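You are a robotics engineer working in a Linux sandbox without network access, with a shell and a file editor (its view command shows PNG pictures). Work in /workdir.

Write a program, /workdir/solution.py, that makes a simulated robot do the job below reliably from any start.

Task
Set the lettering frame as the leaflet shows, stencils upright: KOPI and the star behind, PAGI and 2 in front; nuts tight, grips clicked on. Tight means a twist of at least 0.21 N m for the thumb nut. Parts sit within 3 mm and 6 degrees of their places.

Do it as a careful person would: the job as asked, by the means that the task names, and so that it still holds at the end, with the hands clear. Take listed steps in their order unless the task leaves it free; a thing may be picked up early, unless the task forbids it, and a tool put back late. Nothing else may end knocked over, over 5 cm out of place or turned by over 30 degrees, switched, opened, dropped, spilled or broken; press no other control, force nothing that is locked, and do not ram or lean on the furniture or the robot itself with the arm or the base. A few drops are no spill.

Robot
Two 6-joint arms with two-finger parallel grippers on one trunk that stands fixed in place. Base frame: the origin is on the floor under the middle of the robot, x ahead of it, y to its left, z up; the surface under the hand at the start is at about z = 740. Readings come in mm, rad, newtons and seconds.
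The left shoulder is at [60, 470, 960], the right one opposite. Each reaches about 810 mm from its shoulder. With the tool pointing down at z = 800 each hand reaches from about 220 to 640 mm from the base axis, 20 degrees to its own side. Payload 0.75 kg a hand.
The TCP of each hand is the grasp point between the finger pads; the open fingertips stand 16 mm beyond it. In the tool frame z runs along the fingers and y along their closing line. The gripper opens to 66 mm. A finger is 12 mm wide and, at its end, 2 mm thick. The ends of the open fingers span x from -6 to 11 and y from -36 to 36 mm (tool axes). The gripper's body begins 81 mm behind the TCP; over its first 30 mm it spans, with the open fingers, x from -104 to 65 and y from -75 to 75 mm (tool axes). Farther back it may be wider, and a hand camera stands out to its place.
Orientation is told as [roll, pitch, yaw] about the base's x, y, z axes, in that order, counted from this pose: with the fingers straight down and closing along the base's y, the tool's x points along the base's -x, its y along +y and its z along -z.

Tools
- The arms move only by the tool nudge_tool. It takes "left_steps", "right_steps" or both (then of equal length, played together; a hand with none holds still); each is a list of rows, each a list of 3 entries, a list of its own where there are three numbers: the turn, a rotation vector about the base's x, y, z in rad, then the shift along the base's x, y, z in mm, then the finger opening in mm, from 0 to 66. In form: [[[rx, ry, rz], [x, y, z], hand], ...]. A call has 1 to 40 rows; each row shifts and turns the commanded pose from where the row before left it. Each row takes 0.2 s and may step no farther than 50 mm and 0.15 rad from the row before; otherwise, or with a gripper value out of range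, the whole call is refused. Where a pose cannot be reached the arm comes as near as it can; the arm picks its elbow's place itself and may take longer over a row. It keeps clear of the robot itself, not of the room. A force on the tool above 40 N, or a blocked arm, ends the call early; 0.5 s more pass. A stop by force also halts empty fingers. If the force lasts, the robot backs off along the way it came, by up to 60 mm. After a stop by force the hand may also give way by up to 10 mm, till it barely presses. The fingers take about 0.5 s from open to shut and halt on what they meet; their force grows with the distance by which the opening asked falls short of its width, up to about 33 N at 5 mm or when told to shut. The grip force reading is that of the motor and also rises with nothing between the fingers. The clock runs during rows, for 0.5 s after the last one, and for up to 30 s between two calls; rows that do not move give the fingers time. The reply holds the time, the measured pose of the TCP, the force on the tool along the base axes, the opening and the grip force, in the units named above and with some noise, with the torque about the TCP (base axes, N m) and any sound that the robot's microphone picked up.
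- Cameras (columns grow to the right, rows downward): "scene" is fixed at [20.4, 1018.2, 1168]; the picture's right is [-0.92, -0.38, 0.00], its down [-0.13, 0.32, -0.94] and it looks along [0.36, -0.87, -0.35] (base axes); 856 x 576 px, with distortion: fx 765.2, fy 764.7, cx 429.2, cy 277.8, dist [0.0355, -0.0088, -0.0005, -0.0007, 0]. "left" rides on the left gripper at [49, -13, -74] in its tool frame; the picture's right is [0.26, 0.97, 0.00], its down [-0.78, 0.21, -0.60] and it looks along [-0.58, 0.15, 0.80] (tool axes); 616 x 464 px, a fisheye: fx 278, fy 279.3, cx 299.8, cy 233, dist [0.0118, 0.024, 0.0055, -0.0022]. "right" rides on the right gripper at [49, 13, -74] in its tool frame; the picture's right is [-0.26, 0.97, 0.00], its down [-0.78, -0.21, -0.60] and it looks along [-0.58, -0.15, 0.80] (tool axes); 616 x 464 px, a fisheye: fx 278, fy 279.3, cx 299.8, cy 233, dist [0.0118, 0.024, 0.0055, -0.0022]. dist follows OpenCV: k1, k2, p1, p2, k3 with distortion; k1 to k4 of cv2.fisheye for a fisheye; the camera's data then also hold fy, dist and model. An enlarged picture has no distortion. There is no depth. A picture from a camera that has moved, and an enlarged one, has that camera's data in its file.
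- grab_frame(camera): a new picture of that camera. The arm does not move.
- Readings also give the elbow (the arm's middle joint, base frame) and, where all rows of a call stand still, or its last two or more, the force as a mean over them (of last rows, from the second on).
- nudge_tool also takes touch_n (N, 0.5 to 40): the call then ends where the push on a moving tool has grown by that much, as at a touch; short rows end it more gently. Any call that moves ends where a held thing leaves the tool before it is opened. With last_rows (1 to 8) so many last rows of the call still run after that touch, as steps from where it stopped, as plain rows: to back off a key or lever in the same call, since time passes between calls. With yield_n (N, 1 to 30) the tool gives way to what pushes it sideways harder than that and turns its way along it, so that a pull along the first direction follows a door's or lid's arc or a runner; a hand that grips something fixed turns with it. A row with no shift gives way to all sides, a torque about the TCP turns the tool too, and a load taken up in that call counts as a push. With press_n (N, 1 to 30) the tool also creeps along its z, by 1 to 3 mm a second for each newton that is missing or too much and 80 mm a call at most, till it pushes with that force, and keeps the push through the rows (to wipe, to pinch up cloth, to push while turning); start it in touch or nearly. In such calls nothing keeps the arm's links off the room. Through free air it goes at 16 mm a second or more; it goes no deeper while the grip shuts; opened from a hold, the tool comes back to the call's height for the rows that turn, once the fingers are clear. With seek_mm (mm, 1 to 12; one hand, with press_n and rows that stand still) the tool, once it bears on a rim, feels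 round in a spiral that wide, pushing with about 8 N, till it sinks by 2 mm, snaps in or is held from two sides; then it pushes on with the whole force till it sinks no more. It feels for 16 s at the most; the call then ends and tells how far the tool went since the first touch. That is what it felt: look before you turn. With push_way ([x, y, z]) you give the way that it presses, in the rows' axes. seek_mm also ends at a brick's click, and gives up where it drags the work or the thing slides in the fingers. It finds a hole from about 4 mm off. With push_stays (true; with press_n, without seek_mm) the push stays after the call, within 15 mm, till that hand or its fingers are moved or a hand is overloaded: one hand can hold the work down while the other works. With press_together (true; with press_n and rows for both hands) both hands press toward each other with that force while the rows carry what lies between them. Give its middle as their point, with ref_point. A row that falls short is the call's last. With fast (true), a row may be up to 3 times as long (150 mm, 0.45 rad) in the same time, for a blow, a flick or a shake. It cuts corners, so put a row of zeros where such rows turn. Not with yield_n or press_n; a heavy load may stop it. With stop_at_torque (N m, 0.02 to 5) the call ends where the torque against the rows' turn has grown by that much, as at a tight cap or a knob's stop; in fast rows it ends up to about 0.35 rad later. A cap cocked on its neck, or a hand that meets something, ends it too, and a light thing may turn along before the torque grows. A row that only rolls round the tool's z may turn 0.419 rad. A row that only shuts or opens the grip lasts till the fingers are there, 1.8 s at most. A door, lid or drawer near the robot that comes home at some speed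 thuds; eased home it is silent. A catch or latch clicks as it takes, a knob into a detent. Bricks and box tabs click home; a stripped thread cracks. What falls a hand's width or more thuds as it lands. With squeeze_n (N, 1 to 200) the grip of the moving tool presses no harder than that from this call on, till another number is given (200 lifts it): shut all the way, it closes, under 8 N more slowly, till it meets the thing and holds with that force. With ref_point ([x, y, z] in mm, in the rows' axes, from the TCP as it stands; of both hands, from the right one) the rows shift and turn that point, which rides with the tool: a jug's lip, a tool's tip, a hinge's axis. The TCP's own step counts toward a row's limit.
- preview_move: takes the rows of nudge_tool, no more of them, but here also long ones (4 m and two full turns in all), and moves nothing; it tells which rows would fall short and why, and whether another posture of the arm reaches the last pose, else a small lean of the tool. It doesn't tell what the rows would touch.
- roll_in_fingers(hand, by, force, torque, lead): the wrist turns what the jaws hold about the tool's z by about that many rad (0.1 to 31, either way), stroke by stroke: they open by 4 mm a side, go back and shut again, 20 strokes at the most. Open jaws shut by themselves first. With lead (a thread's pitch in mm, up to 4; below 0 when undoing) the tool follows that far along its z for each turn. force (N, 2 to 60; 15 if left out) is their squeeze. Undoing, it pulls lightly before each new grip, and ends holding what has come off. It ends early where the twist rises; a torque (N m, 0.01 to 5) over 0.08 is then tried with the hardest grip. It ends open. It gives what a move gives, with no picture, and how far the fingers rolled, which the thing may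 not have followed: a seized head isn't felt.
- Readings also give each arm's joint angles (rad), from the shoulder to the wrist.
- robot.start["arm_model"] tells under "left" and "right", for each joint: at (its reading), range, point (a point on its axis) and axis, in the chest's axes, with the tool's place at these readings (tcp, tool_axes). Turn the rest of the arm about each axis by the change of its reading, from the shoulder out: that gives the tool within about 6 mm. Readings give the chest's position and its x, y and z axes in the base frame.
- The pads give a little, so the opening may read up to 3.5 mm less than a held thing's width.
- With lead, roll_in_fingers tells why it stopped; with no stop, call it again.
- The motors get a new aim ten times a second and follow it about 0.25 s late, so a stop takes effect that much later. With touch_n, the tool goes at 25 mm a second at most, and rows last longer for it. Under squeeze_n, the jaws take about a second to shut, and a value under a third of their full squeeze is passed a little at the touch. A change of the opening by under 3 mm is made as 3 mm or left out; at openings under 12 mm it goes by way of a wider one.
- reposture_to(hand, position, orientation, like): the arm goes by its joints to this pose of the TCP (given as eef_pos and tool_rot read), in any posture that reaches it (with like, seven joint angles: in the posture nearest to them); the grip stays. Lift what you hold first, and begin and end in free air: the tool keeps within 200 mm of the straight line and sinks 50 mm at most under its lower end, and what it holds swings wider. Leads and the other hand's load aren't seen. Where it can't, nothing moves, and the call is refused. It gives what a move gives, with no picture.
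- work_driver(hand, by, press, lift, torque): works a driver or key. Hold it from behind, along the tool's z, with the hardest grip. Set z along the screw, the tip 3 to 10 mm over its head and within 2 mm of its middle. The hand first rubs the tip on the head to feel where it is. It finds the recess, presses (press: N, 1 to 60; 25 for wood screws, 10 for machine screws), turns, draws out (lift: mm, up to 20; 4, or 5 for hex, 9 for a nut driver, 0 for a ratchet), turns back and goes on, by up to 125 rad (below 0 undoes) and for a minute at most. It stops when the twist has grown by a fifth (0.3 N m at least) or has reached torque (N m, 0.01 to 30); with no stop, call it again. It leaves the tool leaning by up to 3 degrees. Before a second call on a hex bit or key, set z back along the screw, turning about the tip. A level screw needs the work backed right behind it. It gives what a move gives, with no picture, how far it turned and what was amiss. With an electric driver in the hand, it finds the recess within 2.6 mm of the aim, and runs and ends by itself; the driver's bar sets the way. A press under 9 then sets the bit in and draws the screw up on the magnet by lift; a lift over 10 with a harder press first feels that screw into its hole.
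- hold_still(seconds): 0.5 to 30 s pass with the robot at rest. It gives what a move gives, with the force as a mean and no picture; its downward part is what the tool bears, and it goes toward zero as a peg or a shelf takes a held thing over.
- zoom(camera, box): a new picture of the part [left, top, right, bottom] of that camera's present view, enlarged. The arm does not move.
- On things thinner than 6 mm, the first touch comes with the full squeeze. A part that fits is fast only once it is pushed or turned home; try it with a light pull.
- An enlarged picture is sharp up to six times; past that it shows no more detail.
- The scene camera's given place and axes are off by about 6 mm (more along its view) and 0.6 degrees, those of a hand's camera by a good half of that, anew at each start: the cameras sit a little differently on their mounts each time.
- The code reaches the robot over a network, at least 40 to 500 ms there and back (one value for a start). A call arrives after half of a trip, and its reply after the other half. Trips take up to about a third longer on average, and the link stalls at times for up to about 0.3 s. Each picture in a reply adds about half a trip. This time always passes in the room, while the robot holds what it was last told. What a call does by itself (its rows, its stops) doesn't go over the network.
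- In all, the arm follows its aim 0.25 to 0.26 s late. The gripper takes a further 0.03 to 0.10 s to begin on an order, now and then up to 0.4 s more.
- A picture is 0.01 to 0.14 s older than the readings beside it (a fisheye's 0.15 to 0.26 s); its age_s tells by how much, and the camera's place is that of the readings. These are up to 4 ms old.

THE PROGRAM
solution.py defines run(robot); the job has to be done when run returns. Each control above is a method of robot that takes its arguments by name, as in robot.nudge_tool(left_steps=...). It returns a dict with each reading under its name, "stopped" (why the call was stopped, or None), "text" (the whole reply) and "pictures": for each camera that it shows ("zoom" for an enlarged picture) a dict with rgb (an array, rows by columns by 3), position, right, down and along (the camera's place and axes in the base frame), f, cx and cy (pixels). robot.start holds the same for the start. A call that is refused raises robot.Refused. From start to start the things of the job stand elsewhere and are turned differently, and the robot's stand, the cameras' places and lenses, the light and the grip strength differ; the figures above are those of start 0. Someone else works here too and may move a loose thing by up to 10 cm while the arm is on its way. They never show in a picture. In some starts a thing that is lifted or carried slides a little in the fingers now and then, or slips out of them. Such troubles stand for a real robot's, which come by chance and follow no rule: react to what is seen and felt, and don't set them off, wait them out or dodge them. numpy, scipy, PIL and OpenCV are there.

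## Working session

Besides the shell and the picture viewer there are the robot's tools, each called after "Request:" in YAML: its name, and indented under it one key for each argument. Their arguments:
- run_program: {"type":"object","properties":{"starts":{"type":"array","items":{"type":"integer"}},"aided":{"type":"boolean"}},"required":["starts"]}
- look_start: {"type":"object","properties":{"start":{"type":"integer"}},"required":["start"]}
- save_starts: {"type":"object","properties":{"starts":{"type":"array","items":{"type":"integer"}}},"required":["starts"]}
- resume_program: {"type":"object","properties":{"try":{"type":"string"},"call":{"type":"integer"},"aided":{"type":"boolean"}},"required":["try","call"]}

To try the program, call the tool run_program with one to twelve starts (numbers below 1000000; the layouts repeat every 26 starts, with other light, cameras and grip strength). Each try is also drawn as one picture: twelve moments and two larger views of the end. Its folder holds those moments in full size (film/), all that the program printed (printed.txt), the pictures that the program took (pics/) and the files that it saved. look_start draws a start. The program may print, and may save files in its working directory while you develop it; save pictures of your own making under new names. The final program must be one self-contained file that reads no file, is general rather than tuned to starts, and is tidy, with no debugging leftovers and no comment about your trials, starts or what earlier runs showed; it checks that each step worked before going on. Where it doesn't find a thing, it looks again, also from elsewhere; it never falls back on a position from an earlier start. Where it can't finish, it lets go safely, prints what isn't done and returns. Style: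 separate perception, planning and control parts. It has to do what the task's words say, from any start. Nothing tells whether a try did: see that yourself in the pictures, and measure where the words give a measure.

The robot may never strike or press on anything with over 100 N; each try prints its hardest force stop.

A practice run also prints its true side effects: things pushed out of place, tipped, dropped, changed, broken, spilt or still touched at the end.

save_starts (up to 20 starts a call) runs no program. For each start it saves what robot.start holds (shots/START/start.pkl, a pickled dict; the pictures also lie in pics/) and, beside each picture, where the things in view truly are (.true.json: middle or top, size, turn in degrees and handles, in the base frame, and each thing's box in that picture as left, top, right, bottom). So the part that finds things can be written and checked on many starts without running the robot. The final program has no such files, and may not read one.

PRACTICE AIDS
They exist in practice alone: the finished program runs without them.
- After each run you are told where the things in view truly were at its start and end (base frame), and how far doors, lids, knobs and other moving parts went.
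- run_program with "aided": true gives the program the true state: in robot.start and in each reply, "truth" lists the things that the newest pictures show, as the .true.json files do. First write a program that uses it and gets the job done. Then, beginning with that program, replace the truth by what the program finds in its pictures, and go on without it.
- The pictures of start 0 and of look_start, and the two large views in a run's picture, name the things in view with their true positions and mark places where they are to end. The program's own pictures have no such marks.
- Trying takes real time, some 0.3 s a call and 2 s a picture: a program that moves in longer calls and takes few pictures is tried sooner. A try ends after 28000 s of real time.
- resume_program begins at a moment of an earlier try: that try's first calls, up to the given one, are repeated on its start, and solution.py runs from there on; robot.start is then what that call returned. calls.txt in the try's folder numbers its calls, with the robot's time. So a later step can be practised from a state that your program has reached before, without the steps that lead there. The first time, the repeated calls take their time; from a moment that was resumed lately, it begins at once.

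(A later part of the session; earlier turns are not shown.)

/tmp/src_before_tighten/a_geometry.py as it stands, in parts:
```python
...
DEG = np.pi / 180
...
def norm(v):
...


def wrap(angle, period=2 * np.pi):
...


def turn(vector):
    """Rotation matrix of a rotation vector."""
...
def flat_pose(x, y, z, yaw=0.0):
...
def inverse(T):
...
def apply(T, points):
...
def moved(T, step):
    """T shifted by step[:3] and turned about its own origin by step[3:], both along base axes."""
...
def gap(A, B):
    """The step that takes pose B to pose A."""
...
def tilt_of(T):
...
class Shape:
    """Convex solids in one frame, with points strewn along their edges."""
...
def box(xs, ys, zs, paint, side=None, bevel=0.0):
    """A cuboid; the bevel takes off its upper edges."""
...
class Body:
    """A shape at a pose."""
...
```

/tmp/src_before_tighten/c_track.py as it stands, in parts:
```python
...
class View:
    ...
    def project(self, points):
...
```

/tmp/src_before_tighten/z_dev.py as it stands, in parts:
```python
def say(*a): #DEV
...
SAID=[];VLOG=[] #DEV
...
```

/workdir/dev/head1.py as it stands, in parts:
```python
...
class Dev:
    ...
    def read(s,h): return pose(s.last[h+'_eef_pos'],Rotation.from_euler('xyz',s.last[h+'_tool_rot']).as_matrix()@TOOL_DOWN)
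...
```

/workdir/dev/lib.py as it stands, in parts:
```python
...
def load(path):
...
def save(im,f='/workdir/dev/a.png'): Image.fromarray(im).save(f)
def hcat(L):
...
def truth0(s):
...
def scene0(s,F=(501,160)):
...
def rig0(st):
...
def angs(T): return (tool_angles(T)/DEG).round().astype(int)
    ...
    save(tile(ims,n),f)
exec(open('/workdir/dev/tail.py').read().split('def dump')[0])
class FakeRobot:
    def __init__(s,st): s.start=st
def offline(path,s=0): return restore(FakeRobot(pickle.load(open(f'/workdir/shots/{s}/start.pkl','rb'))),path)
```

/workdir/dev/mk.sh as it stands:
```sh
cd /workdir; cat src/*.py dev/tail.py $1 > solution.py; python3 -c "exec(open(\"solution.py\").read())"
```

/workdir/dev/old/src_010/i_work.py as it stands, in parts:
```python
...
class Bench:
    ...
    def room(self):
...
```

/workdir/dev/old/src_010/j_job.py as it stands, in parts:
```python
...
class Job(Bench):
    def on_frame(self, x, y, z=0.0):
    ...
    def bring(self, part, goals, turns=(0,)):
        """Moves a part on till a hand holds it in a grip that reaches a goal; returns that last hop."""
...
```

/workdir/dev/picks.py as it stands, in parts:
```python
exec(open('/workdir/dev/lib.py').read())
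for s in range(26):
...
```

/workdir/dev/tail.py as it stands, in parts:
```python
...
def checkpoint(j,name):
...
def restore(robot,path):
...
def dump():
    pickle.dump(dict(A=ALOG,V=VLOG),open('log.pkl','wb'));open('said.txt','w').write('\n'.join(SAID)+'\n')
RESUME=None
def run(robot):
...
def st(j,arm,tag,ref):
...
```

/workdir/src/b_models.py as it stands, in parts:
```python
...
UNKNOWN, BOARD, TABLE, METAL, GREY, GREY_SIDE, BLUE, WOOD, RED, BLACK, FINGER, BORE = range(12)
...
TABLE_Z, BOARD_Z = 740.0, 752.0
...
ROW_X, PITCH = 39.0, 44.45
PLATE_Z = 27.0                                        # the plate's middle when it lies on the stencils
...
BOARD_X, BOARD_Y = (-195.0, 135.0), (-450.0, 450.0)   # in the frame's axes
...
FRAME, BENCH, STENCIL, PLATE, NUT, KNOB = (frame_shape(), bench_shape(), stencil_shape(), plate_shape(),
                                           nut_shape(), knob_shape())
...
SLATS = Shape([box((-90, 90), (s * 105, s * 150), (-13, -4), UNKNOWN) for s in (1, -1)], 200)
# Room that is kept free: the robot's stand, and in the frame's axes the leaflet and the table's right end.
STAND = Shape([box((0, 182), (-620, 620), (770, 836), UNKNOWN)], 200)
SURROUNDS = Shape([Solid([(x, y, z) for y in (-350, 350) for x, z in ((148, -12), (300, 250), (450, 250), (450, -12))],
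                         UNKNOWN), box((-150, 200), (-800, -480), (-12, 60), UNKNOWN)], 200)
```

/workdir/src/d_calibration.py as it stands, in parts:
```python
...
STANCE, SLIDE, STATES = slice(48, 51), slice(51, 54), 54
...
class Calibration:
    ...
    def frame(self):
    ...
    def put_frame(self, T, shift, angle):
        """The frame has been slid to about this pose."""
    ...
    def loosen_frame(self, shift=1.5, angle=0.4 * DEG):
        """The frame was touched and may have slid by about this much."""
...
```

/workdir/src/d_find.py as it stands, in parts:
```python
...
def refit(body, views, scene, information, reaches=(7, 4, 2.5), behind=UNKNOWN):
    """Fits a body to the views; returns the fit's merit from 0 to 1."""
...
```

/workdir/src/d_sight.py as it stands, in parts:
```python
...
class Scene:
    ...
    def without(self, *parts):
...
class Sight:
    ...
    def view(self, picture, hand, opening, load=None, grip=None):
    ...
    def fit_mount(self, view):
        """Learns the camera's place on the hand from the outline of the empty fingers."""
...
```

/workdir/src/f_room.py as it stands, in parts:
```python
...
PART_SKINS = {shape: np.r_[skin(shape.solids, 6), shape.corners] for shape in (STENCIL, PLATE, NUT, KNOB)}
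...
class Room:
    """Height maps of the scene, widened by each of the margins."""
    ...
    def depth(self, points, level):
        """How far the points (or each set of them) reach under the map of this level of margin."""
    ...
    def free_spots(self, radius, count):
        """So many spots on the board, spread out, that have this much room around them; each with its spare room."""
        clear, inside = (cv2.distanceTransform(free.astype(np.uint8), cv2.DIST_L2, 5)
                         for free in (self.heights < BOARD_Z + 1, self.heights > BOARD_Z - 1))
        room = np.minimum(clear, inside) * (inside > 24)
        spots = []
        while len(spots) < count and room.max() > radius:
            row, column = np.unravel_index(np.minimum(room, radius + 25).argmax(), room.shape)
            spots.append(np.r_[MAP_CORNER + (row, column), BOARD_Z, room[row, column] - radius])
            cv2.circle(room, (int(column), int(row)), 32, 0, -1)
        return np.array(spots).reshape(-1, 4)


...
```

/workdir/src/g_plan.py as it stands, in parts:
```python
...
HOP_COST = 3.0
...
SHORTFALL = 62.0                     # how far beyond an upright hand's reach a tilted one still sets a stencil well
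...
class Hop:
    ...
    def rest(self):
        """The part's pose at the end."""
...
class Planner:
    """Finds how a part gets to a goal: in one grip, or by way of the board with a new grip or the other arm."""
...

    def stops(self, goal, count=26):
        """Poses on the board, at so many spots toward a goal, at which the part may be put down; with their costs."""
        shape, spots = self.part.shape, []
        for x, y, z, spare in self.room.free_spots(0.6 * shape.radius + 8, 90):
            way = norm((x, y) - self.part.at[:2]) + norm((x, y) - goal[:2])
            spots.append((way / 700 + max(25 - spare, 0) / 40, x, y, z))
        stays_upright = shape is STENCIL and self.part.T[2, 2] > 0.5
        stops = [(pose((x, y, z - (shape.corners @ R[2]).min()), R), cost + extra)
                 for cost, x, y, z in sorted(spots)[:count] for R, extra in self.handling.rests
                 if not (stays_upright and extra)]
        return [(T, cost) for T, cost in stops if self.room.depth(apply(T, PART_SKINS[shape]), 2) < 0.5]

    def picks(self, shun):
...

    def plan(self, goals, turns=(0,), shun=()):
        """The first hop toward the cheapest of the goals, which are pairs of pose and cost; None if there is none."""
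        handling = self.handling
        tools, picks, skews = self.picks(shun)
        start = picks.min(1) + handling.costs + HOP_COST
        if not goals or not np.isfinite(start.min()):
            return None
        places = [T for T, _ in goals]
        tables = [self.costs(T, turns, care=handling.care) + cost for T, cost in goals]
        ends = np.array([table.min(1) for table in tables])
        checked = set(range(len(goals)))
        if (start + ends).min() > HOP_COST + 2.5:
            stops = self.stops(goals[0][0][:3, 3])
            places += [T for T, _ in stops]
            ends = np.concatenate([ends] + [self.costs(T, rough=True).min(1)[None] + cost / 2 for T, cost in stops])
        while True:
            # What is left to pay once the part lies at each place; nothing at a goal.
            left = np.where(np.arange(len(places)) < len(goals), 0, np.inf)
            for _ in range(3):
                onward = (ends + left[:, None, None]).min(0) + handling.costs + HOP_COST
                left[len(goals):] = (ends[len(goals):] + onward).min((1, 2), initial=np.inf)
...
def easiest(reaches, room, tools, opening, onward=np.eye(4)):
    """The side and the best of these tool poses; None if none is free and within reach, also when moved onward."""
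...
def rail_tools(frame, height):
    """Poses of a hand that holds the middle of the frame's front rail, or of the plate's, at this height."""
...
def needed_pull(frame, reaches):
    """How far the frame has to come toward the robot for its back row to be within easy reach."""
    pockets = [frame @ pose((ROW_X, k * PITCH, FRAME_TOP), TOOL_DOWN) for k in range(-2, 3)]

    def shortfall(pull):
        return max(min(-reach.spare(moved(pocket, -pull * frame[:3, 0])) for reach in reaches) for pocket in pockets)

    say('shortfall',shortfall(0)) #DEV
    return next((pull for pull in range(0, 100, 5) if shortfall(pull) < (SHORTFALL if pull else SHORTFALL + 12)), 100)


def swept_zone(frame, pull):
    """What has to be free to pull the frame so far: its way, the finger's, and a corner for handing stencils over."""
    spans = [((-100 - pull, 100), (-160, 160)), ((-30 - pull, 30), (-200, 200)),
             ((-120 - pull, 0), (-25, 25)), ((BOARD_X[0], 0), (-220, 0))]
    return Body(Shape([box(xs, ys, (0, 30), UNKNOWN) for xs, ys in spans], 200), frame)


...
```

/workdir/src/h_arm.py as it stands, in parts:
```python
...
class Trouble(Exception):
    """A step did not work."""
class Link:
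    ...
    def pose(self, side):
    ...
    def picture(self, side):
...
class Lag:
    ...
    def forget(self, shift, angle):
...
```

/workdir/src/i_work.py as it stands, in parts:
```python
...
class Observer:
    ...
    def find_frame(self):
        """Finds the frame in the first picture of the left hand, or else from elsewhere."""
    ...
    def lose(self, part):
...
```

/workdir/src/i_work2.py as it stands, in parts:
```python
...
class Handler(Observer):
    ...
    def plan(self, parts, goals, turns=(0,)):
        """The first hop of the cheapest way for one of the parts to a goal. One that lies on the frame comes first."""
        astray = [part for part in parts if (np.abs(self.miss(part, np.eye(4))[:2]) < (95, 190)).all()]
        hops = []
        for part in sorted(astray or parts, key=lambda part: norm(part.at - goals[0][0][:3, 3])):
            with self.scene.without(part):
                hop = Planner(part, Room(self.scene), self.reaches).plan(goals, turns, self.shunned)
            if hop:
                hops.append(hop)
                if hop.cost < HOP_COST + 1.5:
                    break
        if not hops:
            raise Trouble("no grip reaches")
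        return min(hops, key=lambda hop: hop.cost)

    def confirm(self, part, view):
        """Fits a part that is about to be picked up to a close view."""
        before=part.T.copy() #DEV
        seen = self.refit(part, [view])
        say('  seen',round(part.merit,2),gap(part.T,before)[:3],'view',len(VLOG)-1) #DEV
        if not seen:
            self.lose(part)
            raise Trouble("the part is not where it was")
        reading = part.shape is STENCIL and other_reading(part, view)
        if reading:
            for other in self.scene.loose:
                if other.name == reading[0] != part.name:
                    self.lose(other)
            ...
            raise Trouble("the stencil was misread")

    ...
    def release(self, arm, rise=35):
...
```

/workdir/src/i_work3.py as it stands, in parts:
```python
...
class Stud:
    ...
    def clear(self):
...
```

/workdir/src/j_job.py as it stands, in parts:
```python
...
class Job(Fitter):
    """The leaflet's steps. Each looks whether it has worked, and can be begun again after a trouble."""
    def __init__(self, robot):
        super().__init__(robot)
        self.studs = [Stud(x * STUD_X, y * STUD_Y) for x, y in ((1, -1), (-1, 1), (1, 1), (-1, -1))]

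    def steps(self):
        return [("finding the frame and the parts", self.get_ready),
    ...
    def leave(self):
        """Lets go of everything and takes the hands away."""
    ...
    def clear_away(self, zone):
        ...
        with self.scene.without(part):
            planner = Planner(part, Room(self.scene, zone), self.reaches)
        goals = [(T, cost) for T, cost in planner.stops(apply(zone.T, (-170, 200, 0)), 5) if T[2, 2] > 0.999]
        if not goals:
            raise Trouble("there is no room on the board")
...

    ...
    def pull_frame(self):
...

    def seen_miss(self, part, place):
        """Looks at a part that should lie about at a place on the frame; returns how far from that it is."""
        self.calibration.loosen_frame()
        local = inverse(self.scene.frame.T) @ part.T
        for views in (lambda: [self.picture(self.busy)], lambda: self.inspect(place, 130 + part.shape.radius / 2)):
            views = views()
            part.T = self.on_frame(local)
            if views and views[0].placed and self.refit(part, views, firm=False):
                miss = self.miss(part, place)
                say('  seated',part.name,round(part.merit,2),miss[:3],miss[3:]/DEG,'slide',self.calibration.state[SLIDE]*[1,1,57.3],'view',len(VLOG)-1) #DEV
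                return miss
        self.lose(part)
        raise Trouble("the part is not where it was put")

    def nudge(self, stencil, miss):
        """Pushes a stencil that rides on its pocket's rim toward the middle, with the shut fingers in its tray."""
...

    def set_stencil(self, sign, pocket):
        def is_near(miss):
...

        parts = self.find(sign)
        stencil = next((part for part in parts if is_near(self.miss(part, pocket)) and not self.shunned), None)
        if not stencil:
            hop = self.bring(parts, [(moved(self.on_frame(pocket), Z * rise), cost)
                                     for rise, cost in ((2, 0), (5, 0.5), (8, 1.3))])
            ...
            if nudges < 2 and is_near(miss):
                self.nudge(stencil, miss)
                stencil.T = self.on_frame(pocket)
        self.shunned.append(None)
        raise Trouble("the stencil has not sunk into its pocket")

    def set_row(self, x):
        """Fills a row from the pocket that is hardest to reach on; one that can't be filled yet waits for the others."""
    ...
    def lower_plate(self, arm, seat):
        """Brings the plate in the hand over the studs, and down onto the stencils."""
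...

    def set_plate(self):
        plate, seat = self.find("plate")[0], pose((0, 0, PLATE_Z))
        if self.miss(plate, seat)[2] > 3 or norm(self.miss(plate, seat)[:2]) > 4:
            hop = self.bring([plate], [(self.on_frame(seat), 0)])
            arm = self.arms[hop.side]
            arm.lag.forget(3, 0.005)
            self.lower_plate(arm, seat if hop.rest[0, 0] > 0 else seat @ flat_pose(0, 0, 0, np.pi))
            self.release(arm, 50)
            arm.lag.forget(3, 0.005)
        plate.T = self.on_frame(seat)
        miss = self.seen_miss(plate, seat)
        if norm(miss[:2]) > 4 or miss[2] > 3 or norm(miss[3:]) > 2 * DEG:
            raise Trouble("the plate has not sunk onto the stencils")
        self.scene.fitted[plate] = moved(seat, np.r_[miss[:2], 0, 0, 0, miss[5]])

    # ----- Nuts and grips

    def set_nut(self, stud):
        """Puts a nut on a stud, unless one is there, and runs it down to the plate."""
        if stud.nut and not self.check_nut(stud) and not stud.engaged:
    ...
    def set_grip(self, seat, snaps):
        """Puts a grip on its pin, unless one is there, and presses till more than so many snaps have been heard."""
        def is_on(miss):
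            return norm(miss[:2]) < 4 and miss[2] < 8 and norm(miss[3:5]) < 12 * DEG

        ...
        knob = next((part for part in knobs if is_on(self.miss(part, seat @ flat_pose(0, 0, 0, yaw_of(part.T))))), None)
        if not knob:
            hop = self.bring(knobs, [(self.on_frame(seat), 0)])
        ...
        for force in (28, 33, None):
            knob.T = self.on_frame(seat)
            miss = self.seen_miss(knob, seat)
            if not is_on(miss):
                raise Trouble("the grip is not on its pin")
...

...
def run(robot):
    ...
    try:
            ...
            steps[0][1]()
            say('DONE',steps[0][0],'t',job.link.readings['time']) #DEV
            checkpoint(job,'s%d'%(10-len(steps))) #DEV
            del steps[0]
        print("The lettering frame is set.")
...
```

```bash
cd /workdir && python3 - <<'E'
def sub(f,a,b,n=1):
    s=open(f).read(); assert s.count(a)>=1,(f,a); open(f,'w').write(s.replace(a,b,n))
def cut(f,a,b,new):
    s=open(f).read(); i=s.index(a); k=s.index(b,i) if b else len(s); open(f,'w').write(s[:i]+new+s[k:])
f='src/j_job.py'
sub(f,'''(1, 1), (-1, -1))]
''','''(1, 1), (-1, -1))]
        self.jammed = None       # a stencil that has just been nudged in vain
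''')
sub(f,'''        parts = self.find(sign)
        stencil = next((part for part in parts if is_near(self.miss(part, pocket)) and not self.shunned), None)
''','''        parts = self.find(sign)
        stencil = next((part for part in parts if is_near(self.miss(part, pocket)) and part is not self.jammed), None)
        self.jammed = None
''')
sub(f,'self.shunned.append(None)','self.jammed = stencil')
cut(f,'    def seen_miss','    def nudge','''    def seen_miss(self, part, place):
        """Looks at a part that has been put at a place on the frame; returns how far from there it is."""
        self.calibration.loosen_frame()
        for closer_look in (False, True):
            views = self.inspect(place, 130 + part.shape.radius / 2) if closer_look else [self.picture(self.busy)]
            part.T = self.on_frame(place)
            if views and views[0].placed and self.refit(part, views, firm=False):
                miss = self.miss(part, place)
                say('  seated',part.name,round(part.merit,2),miss[:3],miss[3:]/DEG,'slide',self.calibration.state[SLIDE]*[1,1,57.3],'view',len(VLOG)-1) #DEV
                return miss
        self.lose(part)
        raise Trouble("the part is not where it was put")

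''')
sub(f,'''                self.nudge(stencil, miss)
                stencil.T = self.on_frame(pocket)
''','''                self.nudge(stencil, miss)
''')
cut(f,'    def set_plate','    # ----- Nuts','''    def set_plate(self):
        def is_on():
            miss = self.miss(plate, seat)
            return norm(miss[:2]) < 4 and miss[2] < 3 and tilt_of(plate.T) < 2 * DEG and abs(wrap(miss[5], np.pi)) < 2 * DEG

        plate, seat = self.find("plate")[0], pose((0, 0, PLATE_Z))
        if not is_on():
            hop = self.bring([plate], [(self.on_frame(seat), 0)])
            arm = self.arms[hop.side]
            arm.lag.forget(3, 0.005)
            self.lower_plate(arm, seat if hop.rest[0, 0] > 0 else seat @ flat_pose(0, 0, 0, np.pi))
            self.release(arm, 50)
            arm.lag.forget(3, 0.005)
        miss = self.seen_miss(plate, seat)
        if not is_on():
            raise Trouble("the plate has not sunk onto the stencils")
        self.scene.fitted[plate] = moved(seat, np.r_[miss[:2], 0, 0, 0, miss[5]])

''')
cut(f,'        def is_on(miss):\n            return norm(miss[:2]) < 4 and miss[2] < 8','        if not knob:','''        def is_on(part):
            miss = self.miss(part, seat)
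            return norm(miss[:2]) < 4 and miss[2] < 8 and tilt_of(part.T) < 12 * DEG

        knobs = self.find("grip")
        knob = next(filter(is_on, knobs), None)
''')
sub(f,'''            knob.T = self.on_frame(seat)
            miss = self.seen_miss(knob, seat)
            if not is_on(miss):''','''            miss = self.seen_miss(knob, seat)
            if not is_on(knob):''')
sub(f,'''            say('DONE',steps[0][0],'t',job.link.readings['time']) #DEV
            checkpoint(job,'s%d'%(10-len(steps))) #DEV
''','')
cut('dev/tail.py','RESUME=None','def st(','''RESUME=None;FROM=0;UNTIL=9
def main(j):
    for k,(name,step) in list(enumerate(j.steps()))[FROM:UNTIL]:
        step();say('DONE',name);checkpoint(j,'s%d'%(k+1));dump()
def run(robot):
    j=restore(robot,RESUME) if RESUME else Job(robot)
    try: main(j);print('OK',end=' ')
    except Exception as e:
        say(traceback.format_exc()[-1500:]);print('FAILED',repr(e)[:150],[s[5:] for s in SAID if s.startswith('DONE')][-1:])
    try: j.leave()
    except Exception as e: say(traceback.format_exc()[-1500:]);print('LEAVE FAILED')
    print('troubles',sum(s.startswith('TROUBLE') for s in SAID));dump()
''')
E
cat > dev/plansim.py <<'E'
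exec(open('/workdir/dev/lib.py').read())
class Sim(Job):
    def pick(s,hop):
        s.log.append('%s%s%s %s/%s'%(hop.part.name[0],hop.side[0],'~'*bool(hop.skew),angs(hop.pick)[1],angs(hop.place)[1]))
        a=s.arms[hop.side];a.load=hop.part;s.scene.parts.remove(hop.part);s.hop=hop
    def place(s,arm,target): p=arm.load;arm.load=None;p.T=target();s.scene.parts.append(p)
    def lay(s,hop): s.place(s.arms[hop.side],lambda:hop.rest);s.log[-1]+='@%d,%d'%tuple(s.miss(hop.part,np.eye(4))[:2])
    def seen_miss(s,p,pl): return np.zeros(6)
    def recover(s): pass
    def inspect(s,*a): pass
    def survey(s,*a): pass
    def find(s,n): return [p for p in s.scene.loose if p.name==n]
    def slide_frame(s,g): s.log.append('PULL%.0f'%norm(gap(g,s.scene.frame.T)[:3]));c=easiest(s.reaches,Room(s.scene),rail_tools(s.scene.frame.T,9.5),41,g@inverse(s.scene.frame.T));s.log.append(c and str(angs(c[1])));s.scene.put_frame(g)
def make(s):
    j=Sim(FakeRobot(pickle.load(open(f'shots/{s}/start.pkl','rb'))));sc=j.scene;j.log=[]
    B=scene0(s);sc.put_frame(B[0].T);sc.bench.T=B[1].T;sc.parts=B[2:];sc.kept_free=[Body(STAND,np.eye(4)),Body(SURROUNDS,sc.bench.T)]
    for p in sc.parts[1:]:
        w=p.name.split();p.name='*' if w[0]=='star' else {'two':'2','seven':'7'}.get(w[1],w[1].upper())
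    for t in truth0(s):
        if 'nut' in t['name']: sc.parts.append(Body(NUT,pose(t['centre'],turn(Y*np.pi/2*(t['centre'][2] in (753,754,755,766,767)))),'nut'))
        if 'grip' in t['name']: sc.parts.append(Body(KNOB,pose(t['centre'],turn(Z*s)@turn(Y*83*DEG)),'grip'))
    for n,y in zip('R7',(-394,-322)): pass
    return j
for s in map(int,sys.argv[1:]):
    j=make(s);t=time.time()
    try: j.pull_frame();j.set_row(ROW_X);j.set_row(-ROW_X)
    except Trouble as e: j.log.append('FAIL %s'%e)
    print(s,round(time.time()-t),' | '.join(map(str,j.log)),[x for x in SAID if 'TROUBLE' in x][:2]);SAID.clear()
E
(python3 dev/plansim.py 4 7 13 12 > /tmp/a.txt 2>&1 &  python3 dev/plansim.py 5 25 14 24 > /tmp/b.txt 2>&1; wait; cat /tmp/a.txt /tmp/b.txt)
```

```text
4 18 nl 0/0@-162,192 | nl 0/0@-139,216 | gl 53/-30@67,197 | nl 0/0@-81,286 | nr -7/-7@-87,-261 | PULL100 | [ 90 -30   0] | Ir -38/-38 | *r 30/30 | Pr 0/0@-56,-201 | Pl 38/38 | Or 0/0@-45,-232 | Or 0/0@-56,-201 | Ol -38/-37 | FAIL no grip reaches ['TROUBLE set_stencil no grip reaches t 0.0', 'TROUBLE set_stencil no grip reaches t 0.0']
7 16 nl 0/0@-155,196 | nl 0/0@-108,193 | nl 0/0@-170,155 | PULL45 | [90  0  0] | *r 15/15@-107,-188 | *l -30/-30 | Ir 0/0@-107,-188 | Il -30/-30 | Pl -37/-37 | Or 0/0@-109,-186 | Ol 23/22 | Kr -7/-8@-96,-216 | Kl 30/30 | 2r -15/-15 | Ir -30/-30 | Gr -22/-22@-96,-214 | Gl -22/-22 | Ar 0/0@-80,-203 | Al -22/-22 | Pr -22/-22@-80,-203 | Pl 30/30 []
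13 14 *r -22/-22@-137,-177 | *l -22/-22 | Ir -15/-15@-137,-177 | Il -15/-15 | Pl -15/-15 | Or -7/-7@-141,-216 | Ol -7/-7 | Kr -15/-15@-141,-183 | Kl -7/-7 | 2l -30/-30 | Ir -22/-22@-140,-182 | Il -7/-7 | Gr -30/-30@-140,-182 | Gl -7/-7 | Ar -15/-15@-141,-198 | Al -7/-7 | Pr -45/-45@-141,-198 | Pl -7/-7 []
12 14 nl 0/0@-155,196 | nl 0/0@-108,193 | nr 0/0@-87,-261 | PULL45 | [90  0  0] | *r 45/45 | Ir 0/0@-107,-188 | Il -30/-30 | Pl -37/-37 | Or 0/0@-106,-189 | Ol -30/-30 | Kr -7/-7@-106,-189 | Kl 15/15 | 2r -15/-15 | Ir -30/-30 | Gr -22/-22@-96,-220 | Gl -30/-30 | Ar 0/0@-96,-220 | Al -30/-30 | Pr -22/-23@-96,-220 | Pl -30/-30 []
5 24 gl 30/-53@-148,160 | gl 0/0@-159,200 | nl 0/0@-81,286 | nl -23/-22@67,197 | nl 0/0@-45,286 | nr -22/-22@-87,-261 | PULL95 | [ 90 -15   0] | *r 45/45 | Ir 0/0@-59,-190 | Il -30/-30 | Pr 0/0@-59,-199 | Pl 23/22 | Or 0/0@-59,-199 | Ol 23/22 | Kr 15/15@-49,-230 | Kl 38/38 | 2r -15/-15 | Ir -30/-30 | Gr -30/-30@92,-281 | Gr 45/45 | Ar 0/0@-49,-230 | Al 38/38 | FAIL no grip reaches ['TROUBLE set_stencil no grip reaches t 0.0', 'TROUBLE set_stencil no grip reaches t 0.0']
25 14 *r -30/-30@-141,-177 | *l -22/-22 | Ir -15/-15@-141,-177 | Il -15/-15 | Pl -15/-15 | Or -8/-7@-141,-211 | Ol -7/-7 | Kr -15/-15@-141,-178 | Kl 0/0 | 2r -7/-8@-141,-214 | 2l 7/7 | Ir -30/-30@-142,-149 | Il 0/0 | Gr -30/-30@-142,-149 | Gl 0/0 | Ar -15/-15@-141,-198 | Al -7/-7 | Pr~ -45/-45@-142,-133 | Pl 0/0 []
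14 17 gl 31/-53@-148,171 | gl 0/0@-155,196 | nl 0/0@-108,201 | nl 0/0@-170,158 | nl -7/-7@-170,48 | PULL45 | [90  0  0] | *r 45/45 | Ir 0/0@-107,-188 | Il -30/-30 | Pl -37/-37 | Or 0/0@-109,-186 | Ol 23/22 | Kr 0/0@-96,-216 | Kl 30/30 | 2r -15/-15 | Ir -30/-30 | Gr -22/-22@-96,-214 | Gl -22/-22 | Ar 0/0@-80,-203 | Al -22/-22 | Pr -22/-22@-80,-203 | Pl 30/30 []
24 15 gr 31/-52@-148,-57 | gl 0/0@-155,196 | nl -15/-15@-108,201 | nr 0/0@-87,-261 | PULL45 | [90  0  0] | *r 45/45 | Ir 0/0@-107,-188 | Il -30/-30 | Pl -37/-37 | Or 0/0@-106,-189 | Ol -30/-30 | Kr -7/-7@-106,-189 | Kl 15/15 | 2r -15/-15 | Ir -30/-30 | Gr -22/-22@-96,-220 | Gl -30/-30 | Ar 0/0@-96,-220 | Al -30/-30 | Pr -22/-23@-96,-220 | Pl -30/-30 []
```

```bash
cd /workdir && python3 - <<'E'
def sub(f,a,b,n=1):
    s=open(f).read(); assert s.count(a)>=1,(f,a); open(f,'w').write(s.replace(a,b,n))
sub('src/f_room.py','for free in (self.heights < BOARD_Z + 1, self','for free in (~ndimage.binary_fill_holes(self.heights > BOARD_Z + 1), self')
sub('src/j_job.py','''Room(self.scene, zone), self.reaches)''','''Room(self.scene, zone, Body(STENCILS_PLACE, zone.T)), self.reaches)''')
sub('src/j_job.py','(-170, 200, 0)), 5)','(-170, 200, 0)), 8)')
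sub('src/b_models.py','''# Room that is kept free''','''# The end of the board where the stencils lie at first, in the frame's axes.
STENCILS_PLACE = Shape([box(BOARD_X, (BOARD_Y[0], -235), (0, 5), UNKNOWN)], 200)
# Room that is kept free''')
sub('dev/plansim.py',"    for n,y in zip('R7',(-394,-322)): pass\n","""    for x in (-154,-71,12,95):
        for y in (-250,-322,-394):
            c=apply(sc.bench.T,(x,y,8))
            if all(norm(c-p.at)>40 for p in sc.parts): sc.parts.append(Body(STENCIL,pose(c),'R'))
    if len(j.find('grip'))<2: sc.parts.append(Body(KNOB,pose(apply(sc.bench.T,(-135,-140,13)),turn(Y*83*DEG)),'grip'))
""")
E
(python3 dev/plansim.py 4 7 12 > /tmp/a.txt 2>&1 &  python3 dev/plansim.py 5 14 24 > /tmp/b.txt 2>&1; wait; cat /tmp/a.txt /tmp/b.txt)
```

```text
4 20 nl 0/0@-162,192 | nl 0/0@-139,216 | gl 53/-30@67,197 | nl 15/15@39,216 | nr 30/30@65,-195 | gr -7/-7@-148,-118 | gl 53/-30@107,186 | PULL100 | [ 90 -30   0] | Ir -38/-38 | *r 30/30 | Pr 0/0@-57,-190 | Pl 38/38 | Or 0/0@-57,-190 | Ol -38/-37 | Kr -15/-15@-50,-222 | Kr 0/0@-57,-190 | Kl 38/38 | Ir -22/-22 | 2r 15/15 | Gr -30/-30@108,-254 | Gr -22/-22 | Ar 0/0@9,-323 | Ar -37/-38 | FAIL no grip reaches ['TROUBLE set_stencil no grip reaches t 0.0', 'TROUBLE set_stencil no grip reaches t 0.0']
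7 13 nl 0/0@-155,196 | nl 0/0@-108,193 | nl 0/0@-170,155 | gr 7/7@-148,-151 | gl 53/-30@-170,89 | PULL45 | [90  0  0] | *r 15/15@-107,-188 | *l -30/-30 | Ir 0/0@-107,-188 | Il -30/-30 | Pl -37/-37 | Or 0/0@-96,-202 | Ol -30/-30 | Kr -7/-7@-96,-202 | Kl 23/22 | 2r -15/-15 | Ir -30/-30 | Gr -22/-22@-96,-202 | Gl -22/-22 | Ar 0/0@-96,-202 | Al -30/-30 | Pr -22/-23@-96,-202 | Pl -22/-22 []
12 13 nl 0/0@-155,196 | nl 0/0@-108,193 | gr 1/1@-148,-125 | gl 53/-30@-169,80 | nl -30/-30@-169,161 | PULL45 | [90  0  0] | *r 45/45 | Ir 0/0@-107,-188 | Il -30/-30 | Pl -37/-37 | Or 0/0@-96,-202 | Ol -30/-30 | Kr -7/-7@-96,-202 | Kl 23/22 | 2r -15/-15 | Ir -30/-30 | Gr -22/-22@-96,-202 | Gl -22/-22 | Ar 0/0@-96,-202 | Al -30/-30 | Pr -22/-23@-96,-202 | Pl -22/-22 []
5 5 gl 30/-53@-148,160 | gl 0/0@-159,200 | nl -23/-22@67,197 | nl 0/0@39,216 | nl -30/-30@107,186 | nr 45/45@65,-195 | FAIL no grip reaches ['TROUBLE clear_away no grip reaches t 0.0', 'TROUBLE clear_away no grip reaches t 0.0']
14 13 gl 31/-53@-148,171 | gl 0/0@-155,196 | nl 0/0@-108,201 | nl 0/0@-170,158 | nl -7/-7@-170,48 | gr 7/7@-148,-151 | gl 53/-30@-167,122 | PULL45 | [90  0  0] | *r 45/45 | Ir 0/0@-107,-188 | Il -30/-30 | Pl -37/-37 | Or 0/0@-96,-202 | Ol -30/-30 | Kr 0/0@-114,-175 | Kl 15/15 | 2r -15/-15 | Ir -30/-30 | Gr -22/-22@-96,-202 | Gl -22/-22 | Ar 0/0@-96,-202 | Al -30/-30 | Pr -22/-23@-96,-202 | Pl -22/-22 []
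24 14 gr 31/-52@-148,-57 | gl 0/0@-155,196 | nl -15/-15@-108,201 | gr 1/1@-148,-137 | gl 53/-30@-170,147 | nl -15/-15@-170,81 | PULL45 | [90  0  0] | *r 45/45 | Ir 0/0@-107,-188 | Il -30/-30 | Pl -37/-37 | Or 0/0@-96,-202 | Ol -30/-30 | Kr -7/-7@-96,-202 | Kl 23/22 | 2r -15/-15 | Ir -30/-30 | Gr -22/-22@-96,-202 | Gl -22/-22 | Ar 0/0@-96,-202 | Al -30/-30 | Pr -22/-23@-96,-202 | Pl -22/-22 []
```

```bash
cd /workdir && python3 - <<'E'
def sub(f,a,b,n=1):
    s=open(f).read(); assert s.count(a)>=1,(f,a); open(f,'w').write(s.replace(a,b,n))
def cut(f,a,b,new):
    s=open(f).read(); i=s.index(a); k=s.index(b,i) if b else len(s); open(f,'w').write(s[:i]+new+s[k:])
f='src/g_plan.py'
sub(f,'def stops(self, goal, count=26)','def stops(self, goal, count)')
sub(f,'''        return [(T, cost) for T, cost in stops if self.room.depth(apply(T, PART_SKINS[shape]), 2) < 0.5]
''','''        return [(T, cost) for T, cost in stops if self.fits(T, 2)]

    def fits(self, T, level):
        """Whether the part has this level of margin around it at a pose."""
        return self.room.depth(apply(T, PART_SKINS[self.part.shape]), level) < 0.5

    def stores(self, bench):
        """Poses at which the part may stand till it is needed: on the board to the left, or else on the table before it."""
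        on_board = [(T, cost) for T, cost in self.stops(apply(bench, (-170, 200, 0)), 8) if T[2, 2] > 0.999]
        height = TABLE_Z - BOARD_Z - self.part.shape.corners[:, 2].min()
        on_table = [bench @ pose((BOARD_X[0] - 20, y, height)) for y in range(-120, 241, 60)]
        return on_board + [(T, 1.5) for T in on_table if self.fits(T, 1)]
''')
sub(f,'def plan(self, goals, turns=(0,), shun=()):','def plan(self, goals, turns, shun, spots):')
sub(f,'''pairs of pose and cost; None if there is none."""''','''pairs of pose and cost; None if there is none.

        So many spots are considered for putting the part down on the way.
        """''')
sub(f,'self.stops(goals[0][0][:3, 3])','self.stops(goals[0][0][:3, 3], spots)')
sub(f,'range(0, 100, 5) if shortfall(pull) < (SHORTFALL if pull else SHORTFALL + 12)), 100)','range(0, 95, 5) if shortfall(pull) < (SHORTFALL if pull else SHORTFALL + 12)), 95)')
sub(f,'((-100 - pull, 100), (-160, 160))','((-97 - pull, 100), (-160, 160))')
cut('src/j_job.py','        goals = [(T, cost) for T, cost in planner.stops','        if not goals','        goals = planner.stores(zone.T)\n')
cut('src/i_work2.py','        hops = []','    def confirm','''        for spots in (24, 90):
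            hops = []
            for part in sorted(astray or parts, key=lambda part: norm(part.at - goals[0][0][:3, 3])):
                with self.scene.without(part):
                    hop = Planner(part, Room(self.scene), self.reaches).plan(goals, turns, self.shunned, spots)
                if hop:
                    hops.append(hop)
                    if hop.cost < HOP_COST + 1.5:
                        break
            if hops:
                return min(hops, key=lambda hop: hop.cost)
        raise Trouble("no grip reaches")

''')
E
(python3 dev/plansim.py 4 > /tmp/a.txt 2>&1 &  python3 dev/plansim.py 5 > /tmp/b.txt 2>&1; wait; cat /tmp/a.txt /tmp/b.txt)
python3 - <<'E'
exec(open('/workdir/dev/lib.py').read())
ims=[]
for s in (4,5):
    st=pickle.load(open(f'shots/{s}/start.pkl','rb'));cal,sc,si=rig0(st)
    v=si.view(st['pictures']['left'],'left',66);si.fit_mount(v);print(si.find_frame(v))
    im=v.rgb.copy()
    for x,z,c in ((-235,-12,(255,0,0)),(-195,0,(0,255,0))):
        for p in v.project(apply(sc.bench.T,np.array([(x,y,z) for y in range(-450,451,25)]))): cv2.circle(im,(int(p[0]),int(p[1])),1,c,-1)
    ims.append(im)
save(hcat(ims))
E
```

```text
4 25 gl 53/-30@67,197 | nl 0/0@-170,215 | nr 7/7@-215,-120 | gr -7/-7@-116,-187 | gr 53/-30@-215,-60 | PULL95 | [ 90 -30   0] | Ir -38/-38 | *r 30/30 | Pr 0/0@-59,-197 | Pl 38/38 | Or 0/0@-50,-228 | Or 0/0@-59,-197 | Ol 38/38 | Kr 7/7@-59,-197 | Kl 38/38 | Ir -22/-22 | 2r 15/15 | Gr -30/-30@103,-254 | Gr -22/-22 | Ar 0/0@4,-323 | Ar 45/45 | Pr -30/-30@-59,-197 | Pr 0/0@-59,-197 | Pl 38/38 []
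5 20 gl 30/-53@-148,160 | gl 0/0@-159,200 | nl -23/-22@67,197 | nl 0/0@-215,-60 | nl 0/0@-215,60 | nl -15/-15@-215,-120 | gr -22/-22@-148,-151 | gl 53/-30@-215,120 | PULL95 | [ 90 -15   0] | *r 45/45 | Ir 0/0@-59,-190 | Il -30/-30 | Pr 0/0@-59,-197 | Pl 23/22 | Or 0/0@-59,-197 | Ol 23/22 | Kr 15/15@-50,-228 | Kl 38/38 | 2r -15/-15 | Ir -30/-30 | Gr -30/-30@99,-286 | Gr 45/45 | Ar 0/0@-50,-228 | Al -30/-30 | Pr -38/-37@-59,-197 | Pl 30/30 []
True
True
```

View /workdir/dev/a.png

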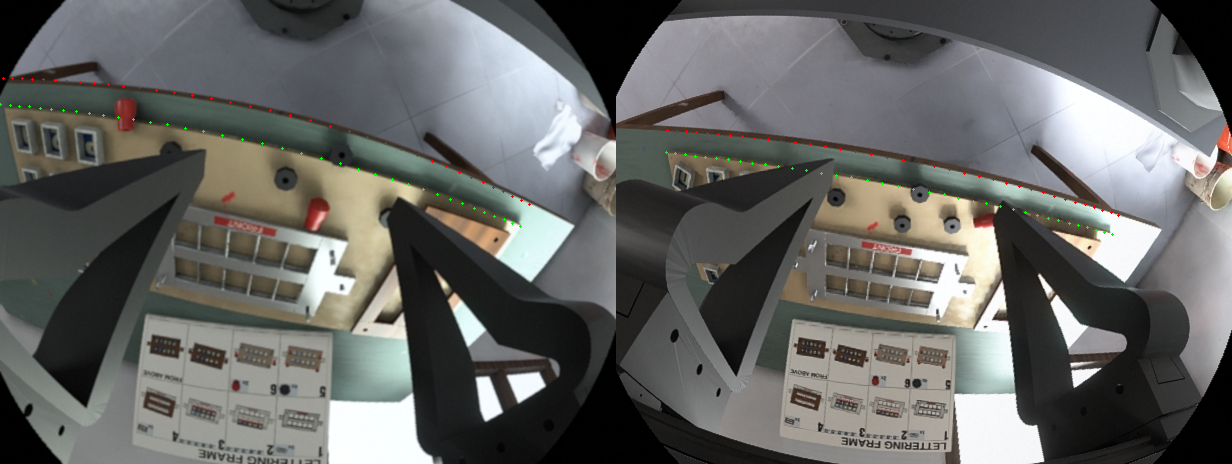

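```bash
cd /workdir && echo "" > dev/full.py && sh dev/mk.sh dev/full.py && python3 -m pyflakes solution.py 2>/dev/null | head
```

```text
(no output)
```

Request:
run_program:
  starts: [31,33,51,28]

```text
start 31: the program ran to its end; ended at 963 s after 589 calls; force stops 0; side effects: none; picture: runs/030_start31/film.png
truly, at the start (base frame, mm): letter k stencil middle [613.0, -212.0, 760.0], turned -90.0 degrees; letter o stencil middle [451.0, -299.0, 760.0], turned -115.0 degrees; letter p stencil middle [696.0, -140.0, 760.0], turned -90.0 degrees; letter i stencil middle [530.0, -212.0, 760.0], turned -90.0 degrees; star stencil middle [696.0, -284.0, 760.0], turned -90.0 degrees; letter p stencil middle [447.0, -140.0, 760.0], turned -90.0 degrees; letter a stencil middle [530.0, -284.0, 760.0], turned -90.0 degrees; letter g stencil middle [696.0, -212.0, 760.0], turned -90.0 degrees; letter i stencil middle [613.0, -140.0, 760.0], turned -90.0 degrees; number two stencil middle [447.0, -212.0, 760.0], turned -90.0 degrees; clamp plate middle [571.0, 435.0, 765.0], turned 0.0 degrees; thumb nut middle [453.0, 210.0, 760.0], turned -90.0 degrees; thumb nut middle [468.0, 128.0, 760.0], turned 38.0 degrees; thumb nut middle [440.0, 14.0, 760.0], turned -66.0 degrees; thumb nut middle [407.0, 144.0, 760.0], turned -83.0 degrees; lifting grip middle [434.0, 264.0, 765.0], turned -61.0 degrees
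truly, at the end (base frame, mm): letter k stencil middle [609.0, -211.0, 760.0], turned -90.0 degrees; letter o stencil middle [447.0, -298.0, 760.0], turned -115.0 degrees; letter p stencil middle [692.0, -139.0, 760.0], turned -90.0 degrees; letter i stencil middle [526.0, -211.0, 760.0], turned -90.0 degrees; star stencil middle [692.0, -283.0, 760.0], turned -90.0 degrees; letter p stencil middle [443.0, -139.0, 760.0], turned -90.0 degrees; letter a stencil middle [526.0, -283.0, 760.0], turned -90.0 degrees; letter g stencil middle [692.0, -211.0, 760.0], turned -90.0 degrees; letter i stencil middle [609.0, -139.0, 760.0], turned -90.0 degrees; number two stencil middle [443.0, -211.0, 760.0], turned -90.0 degrees; clamp plate middle [566.0, 437.0, 765.0], turned 0.0 degrees; thumb nut middle [491.0, 332.0, 760.0], turned 0.0 degrees; thumb nut middle [667.0, 308.0, 760.0], turned -8.0 degrees; thumb nut middle [388.0, -10.0, 748.0], turned 22.0 degrees; thumb nut middle [590.0, 329.0, 760.0], turned 113.0 degrees; lifting grip middle [436.0, 312.0, 772.0], turned 156.0 degrees
FAILED Trouble('the frame does not follow the hand') ['finding the frame and the parts']
troubles 11

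start 33: the program ran to its end; ended at 864 s after 635 calls; force stops 0; side effects: none; picture: runs/030_start33/film.png
truly, at the start (base frame, mm): letter k stencil middle [563.0, -212.0, 760.0], turned -90.0 degrees; letter o stencil middle [397.0, -284.0, 760.0], turned -90.0 degrees; letter p stencil middle [646.0, -140.0, 760.0], turned -90.0 degrees; letter i stencil middle [474.0, -228.0, 760.0], turned 90.0 degrees; star stencil middle [658.0, -302.0, 760.0], turned -167.0 degrees; letter p stencil middle [397.0, -140.0, 760.0], turned -90.0 degrees; letter a stencil middle [480.0, -284.0, 760.0], turned -90.0 degrees; letter g stencil middle [646.0, -212.0, 760.0], turned -90.0 degrees; letter i stencil middle [563.0, -140.0, 760.0], turned -90.0 degrees; number two stencil middle [397.0, -212.0, 760.0], turned -90.0 degrees; clamp plate middle [521.0, 435.0, 765.0], turned 0.0 degrees; thumb nut middle [418.0, 242.0, 760.0], turned 95.0 degrees; thumb nut middle [344.0, 65.0, 751.0], turned 17.0 degrees; thumb nut middle [421.0, 105.0, 760.0], turned 39.0 degrees; thumb nut middle [381.0, 161.0, 760.0], turned -49.0 degrees; lifting grip middle [323.0, 222.0, 760.0], turned -154.0 degrees
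truly, at the end (base frame, mm): letter k stencil middle [563.0, -212.0, 760.0], turned -90.0 degrees; letter o stencil middle [397.0, -284.0, 760.0], turned -90.0 degrees; letter p stencil middle [646.0, -140.0, 760.0], turned -90.0 degrees; letter i stencil middle [474.0, -228.0, 760.0], turned 90.0 degrees; star stencil middle [658.0, -302.0, 760.0], turned -167.0 degrees; letter p stencil middle [397.0, -140.0, 760.0], turned -90.0 degrees; letter a stencil middle [480.0, -284.0, 760.0], turned -90.0 degrees; letter g stencil middle [646.0, -212.0, 760.0], turned -90.0 degrees; letter i stencil middle [563.0, -140.0, 760.0], turned -90.0 degrees; number two stencil middle [397.0, -212.0, 760.0], turned -90.0 degrees; clamp plate middle [521.0, 436.0, 765.0], turned 0.0 degrees; thumb nut middle [396.0, 310.0, 760.0], turned 108.0 degrees; thumb nut middle [383.0, 277.0, 760.0], turned 65.0 degrees; thumb nut middle [440.0, 317.0, 760.0], turned -74.0 degrees; thumb nut middle [381.0, 161.0, 760.0], turned -49.0 degrees; lifting grip middle [323.0, 222.0, 760.0], turned -154.0 degrees
FAILED Trouble('the frame does not follow the hand') ['finding the frame and the parts']
troubles 9

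start 51: the simulator could not run this start; take another

start 28: the simulator could not run this start; take another
```

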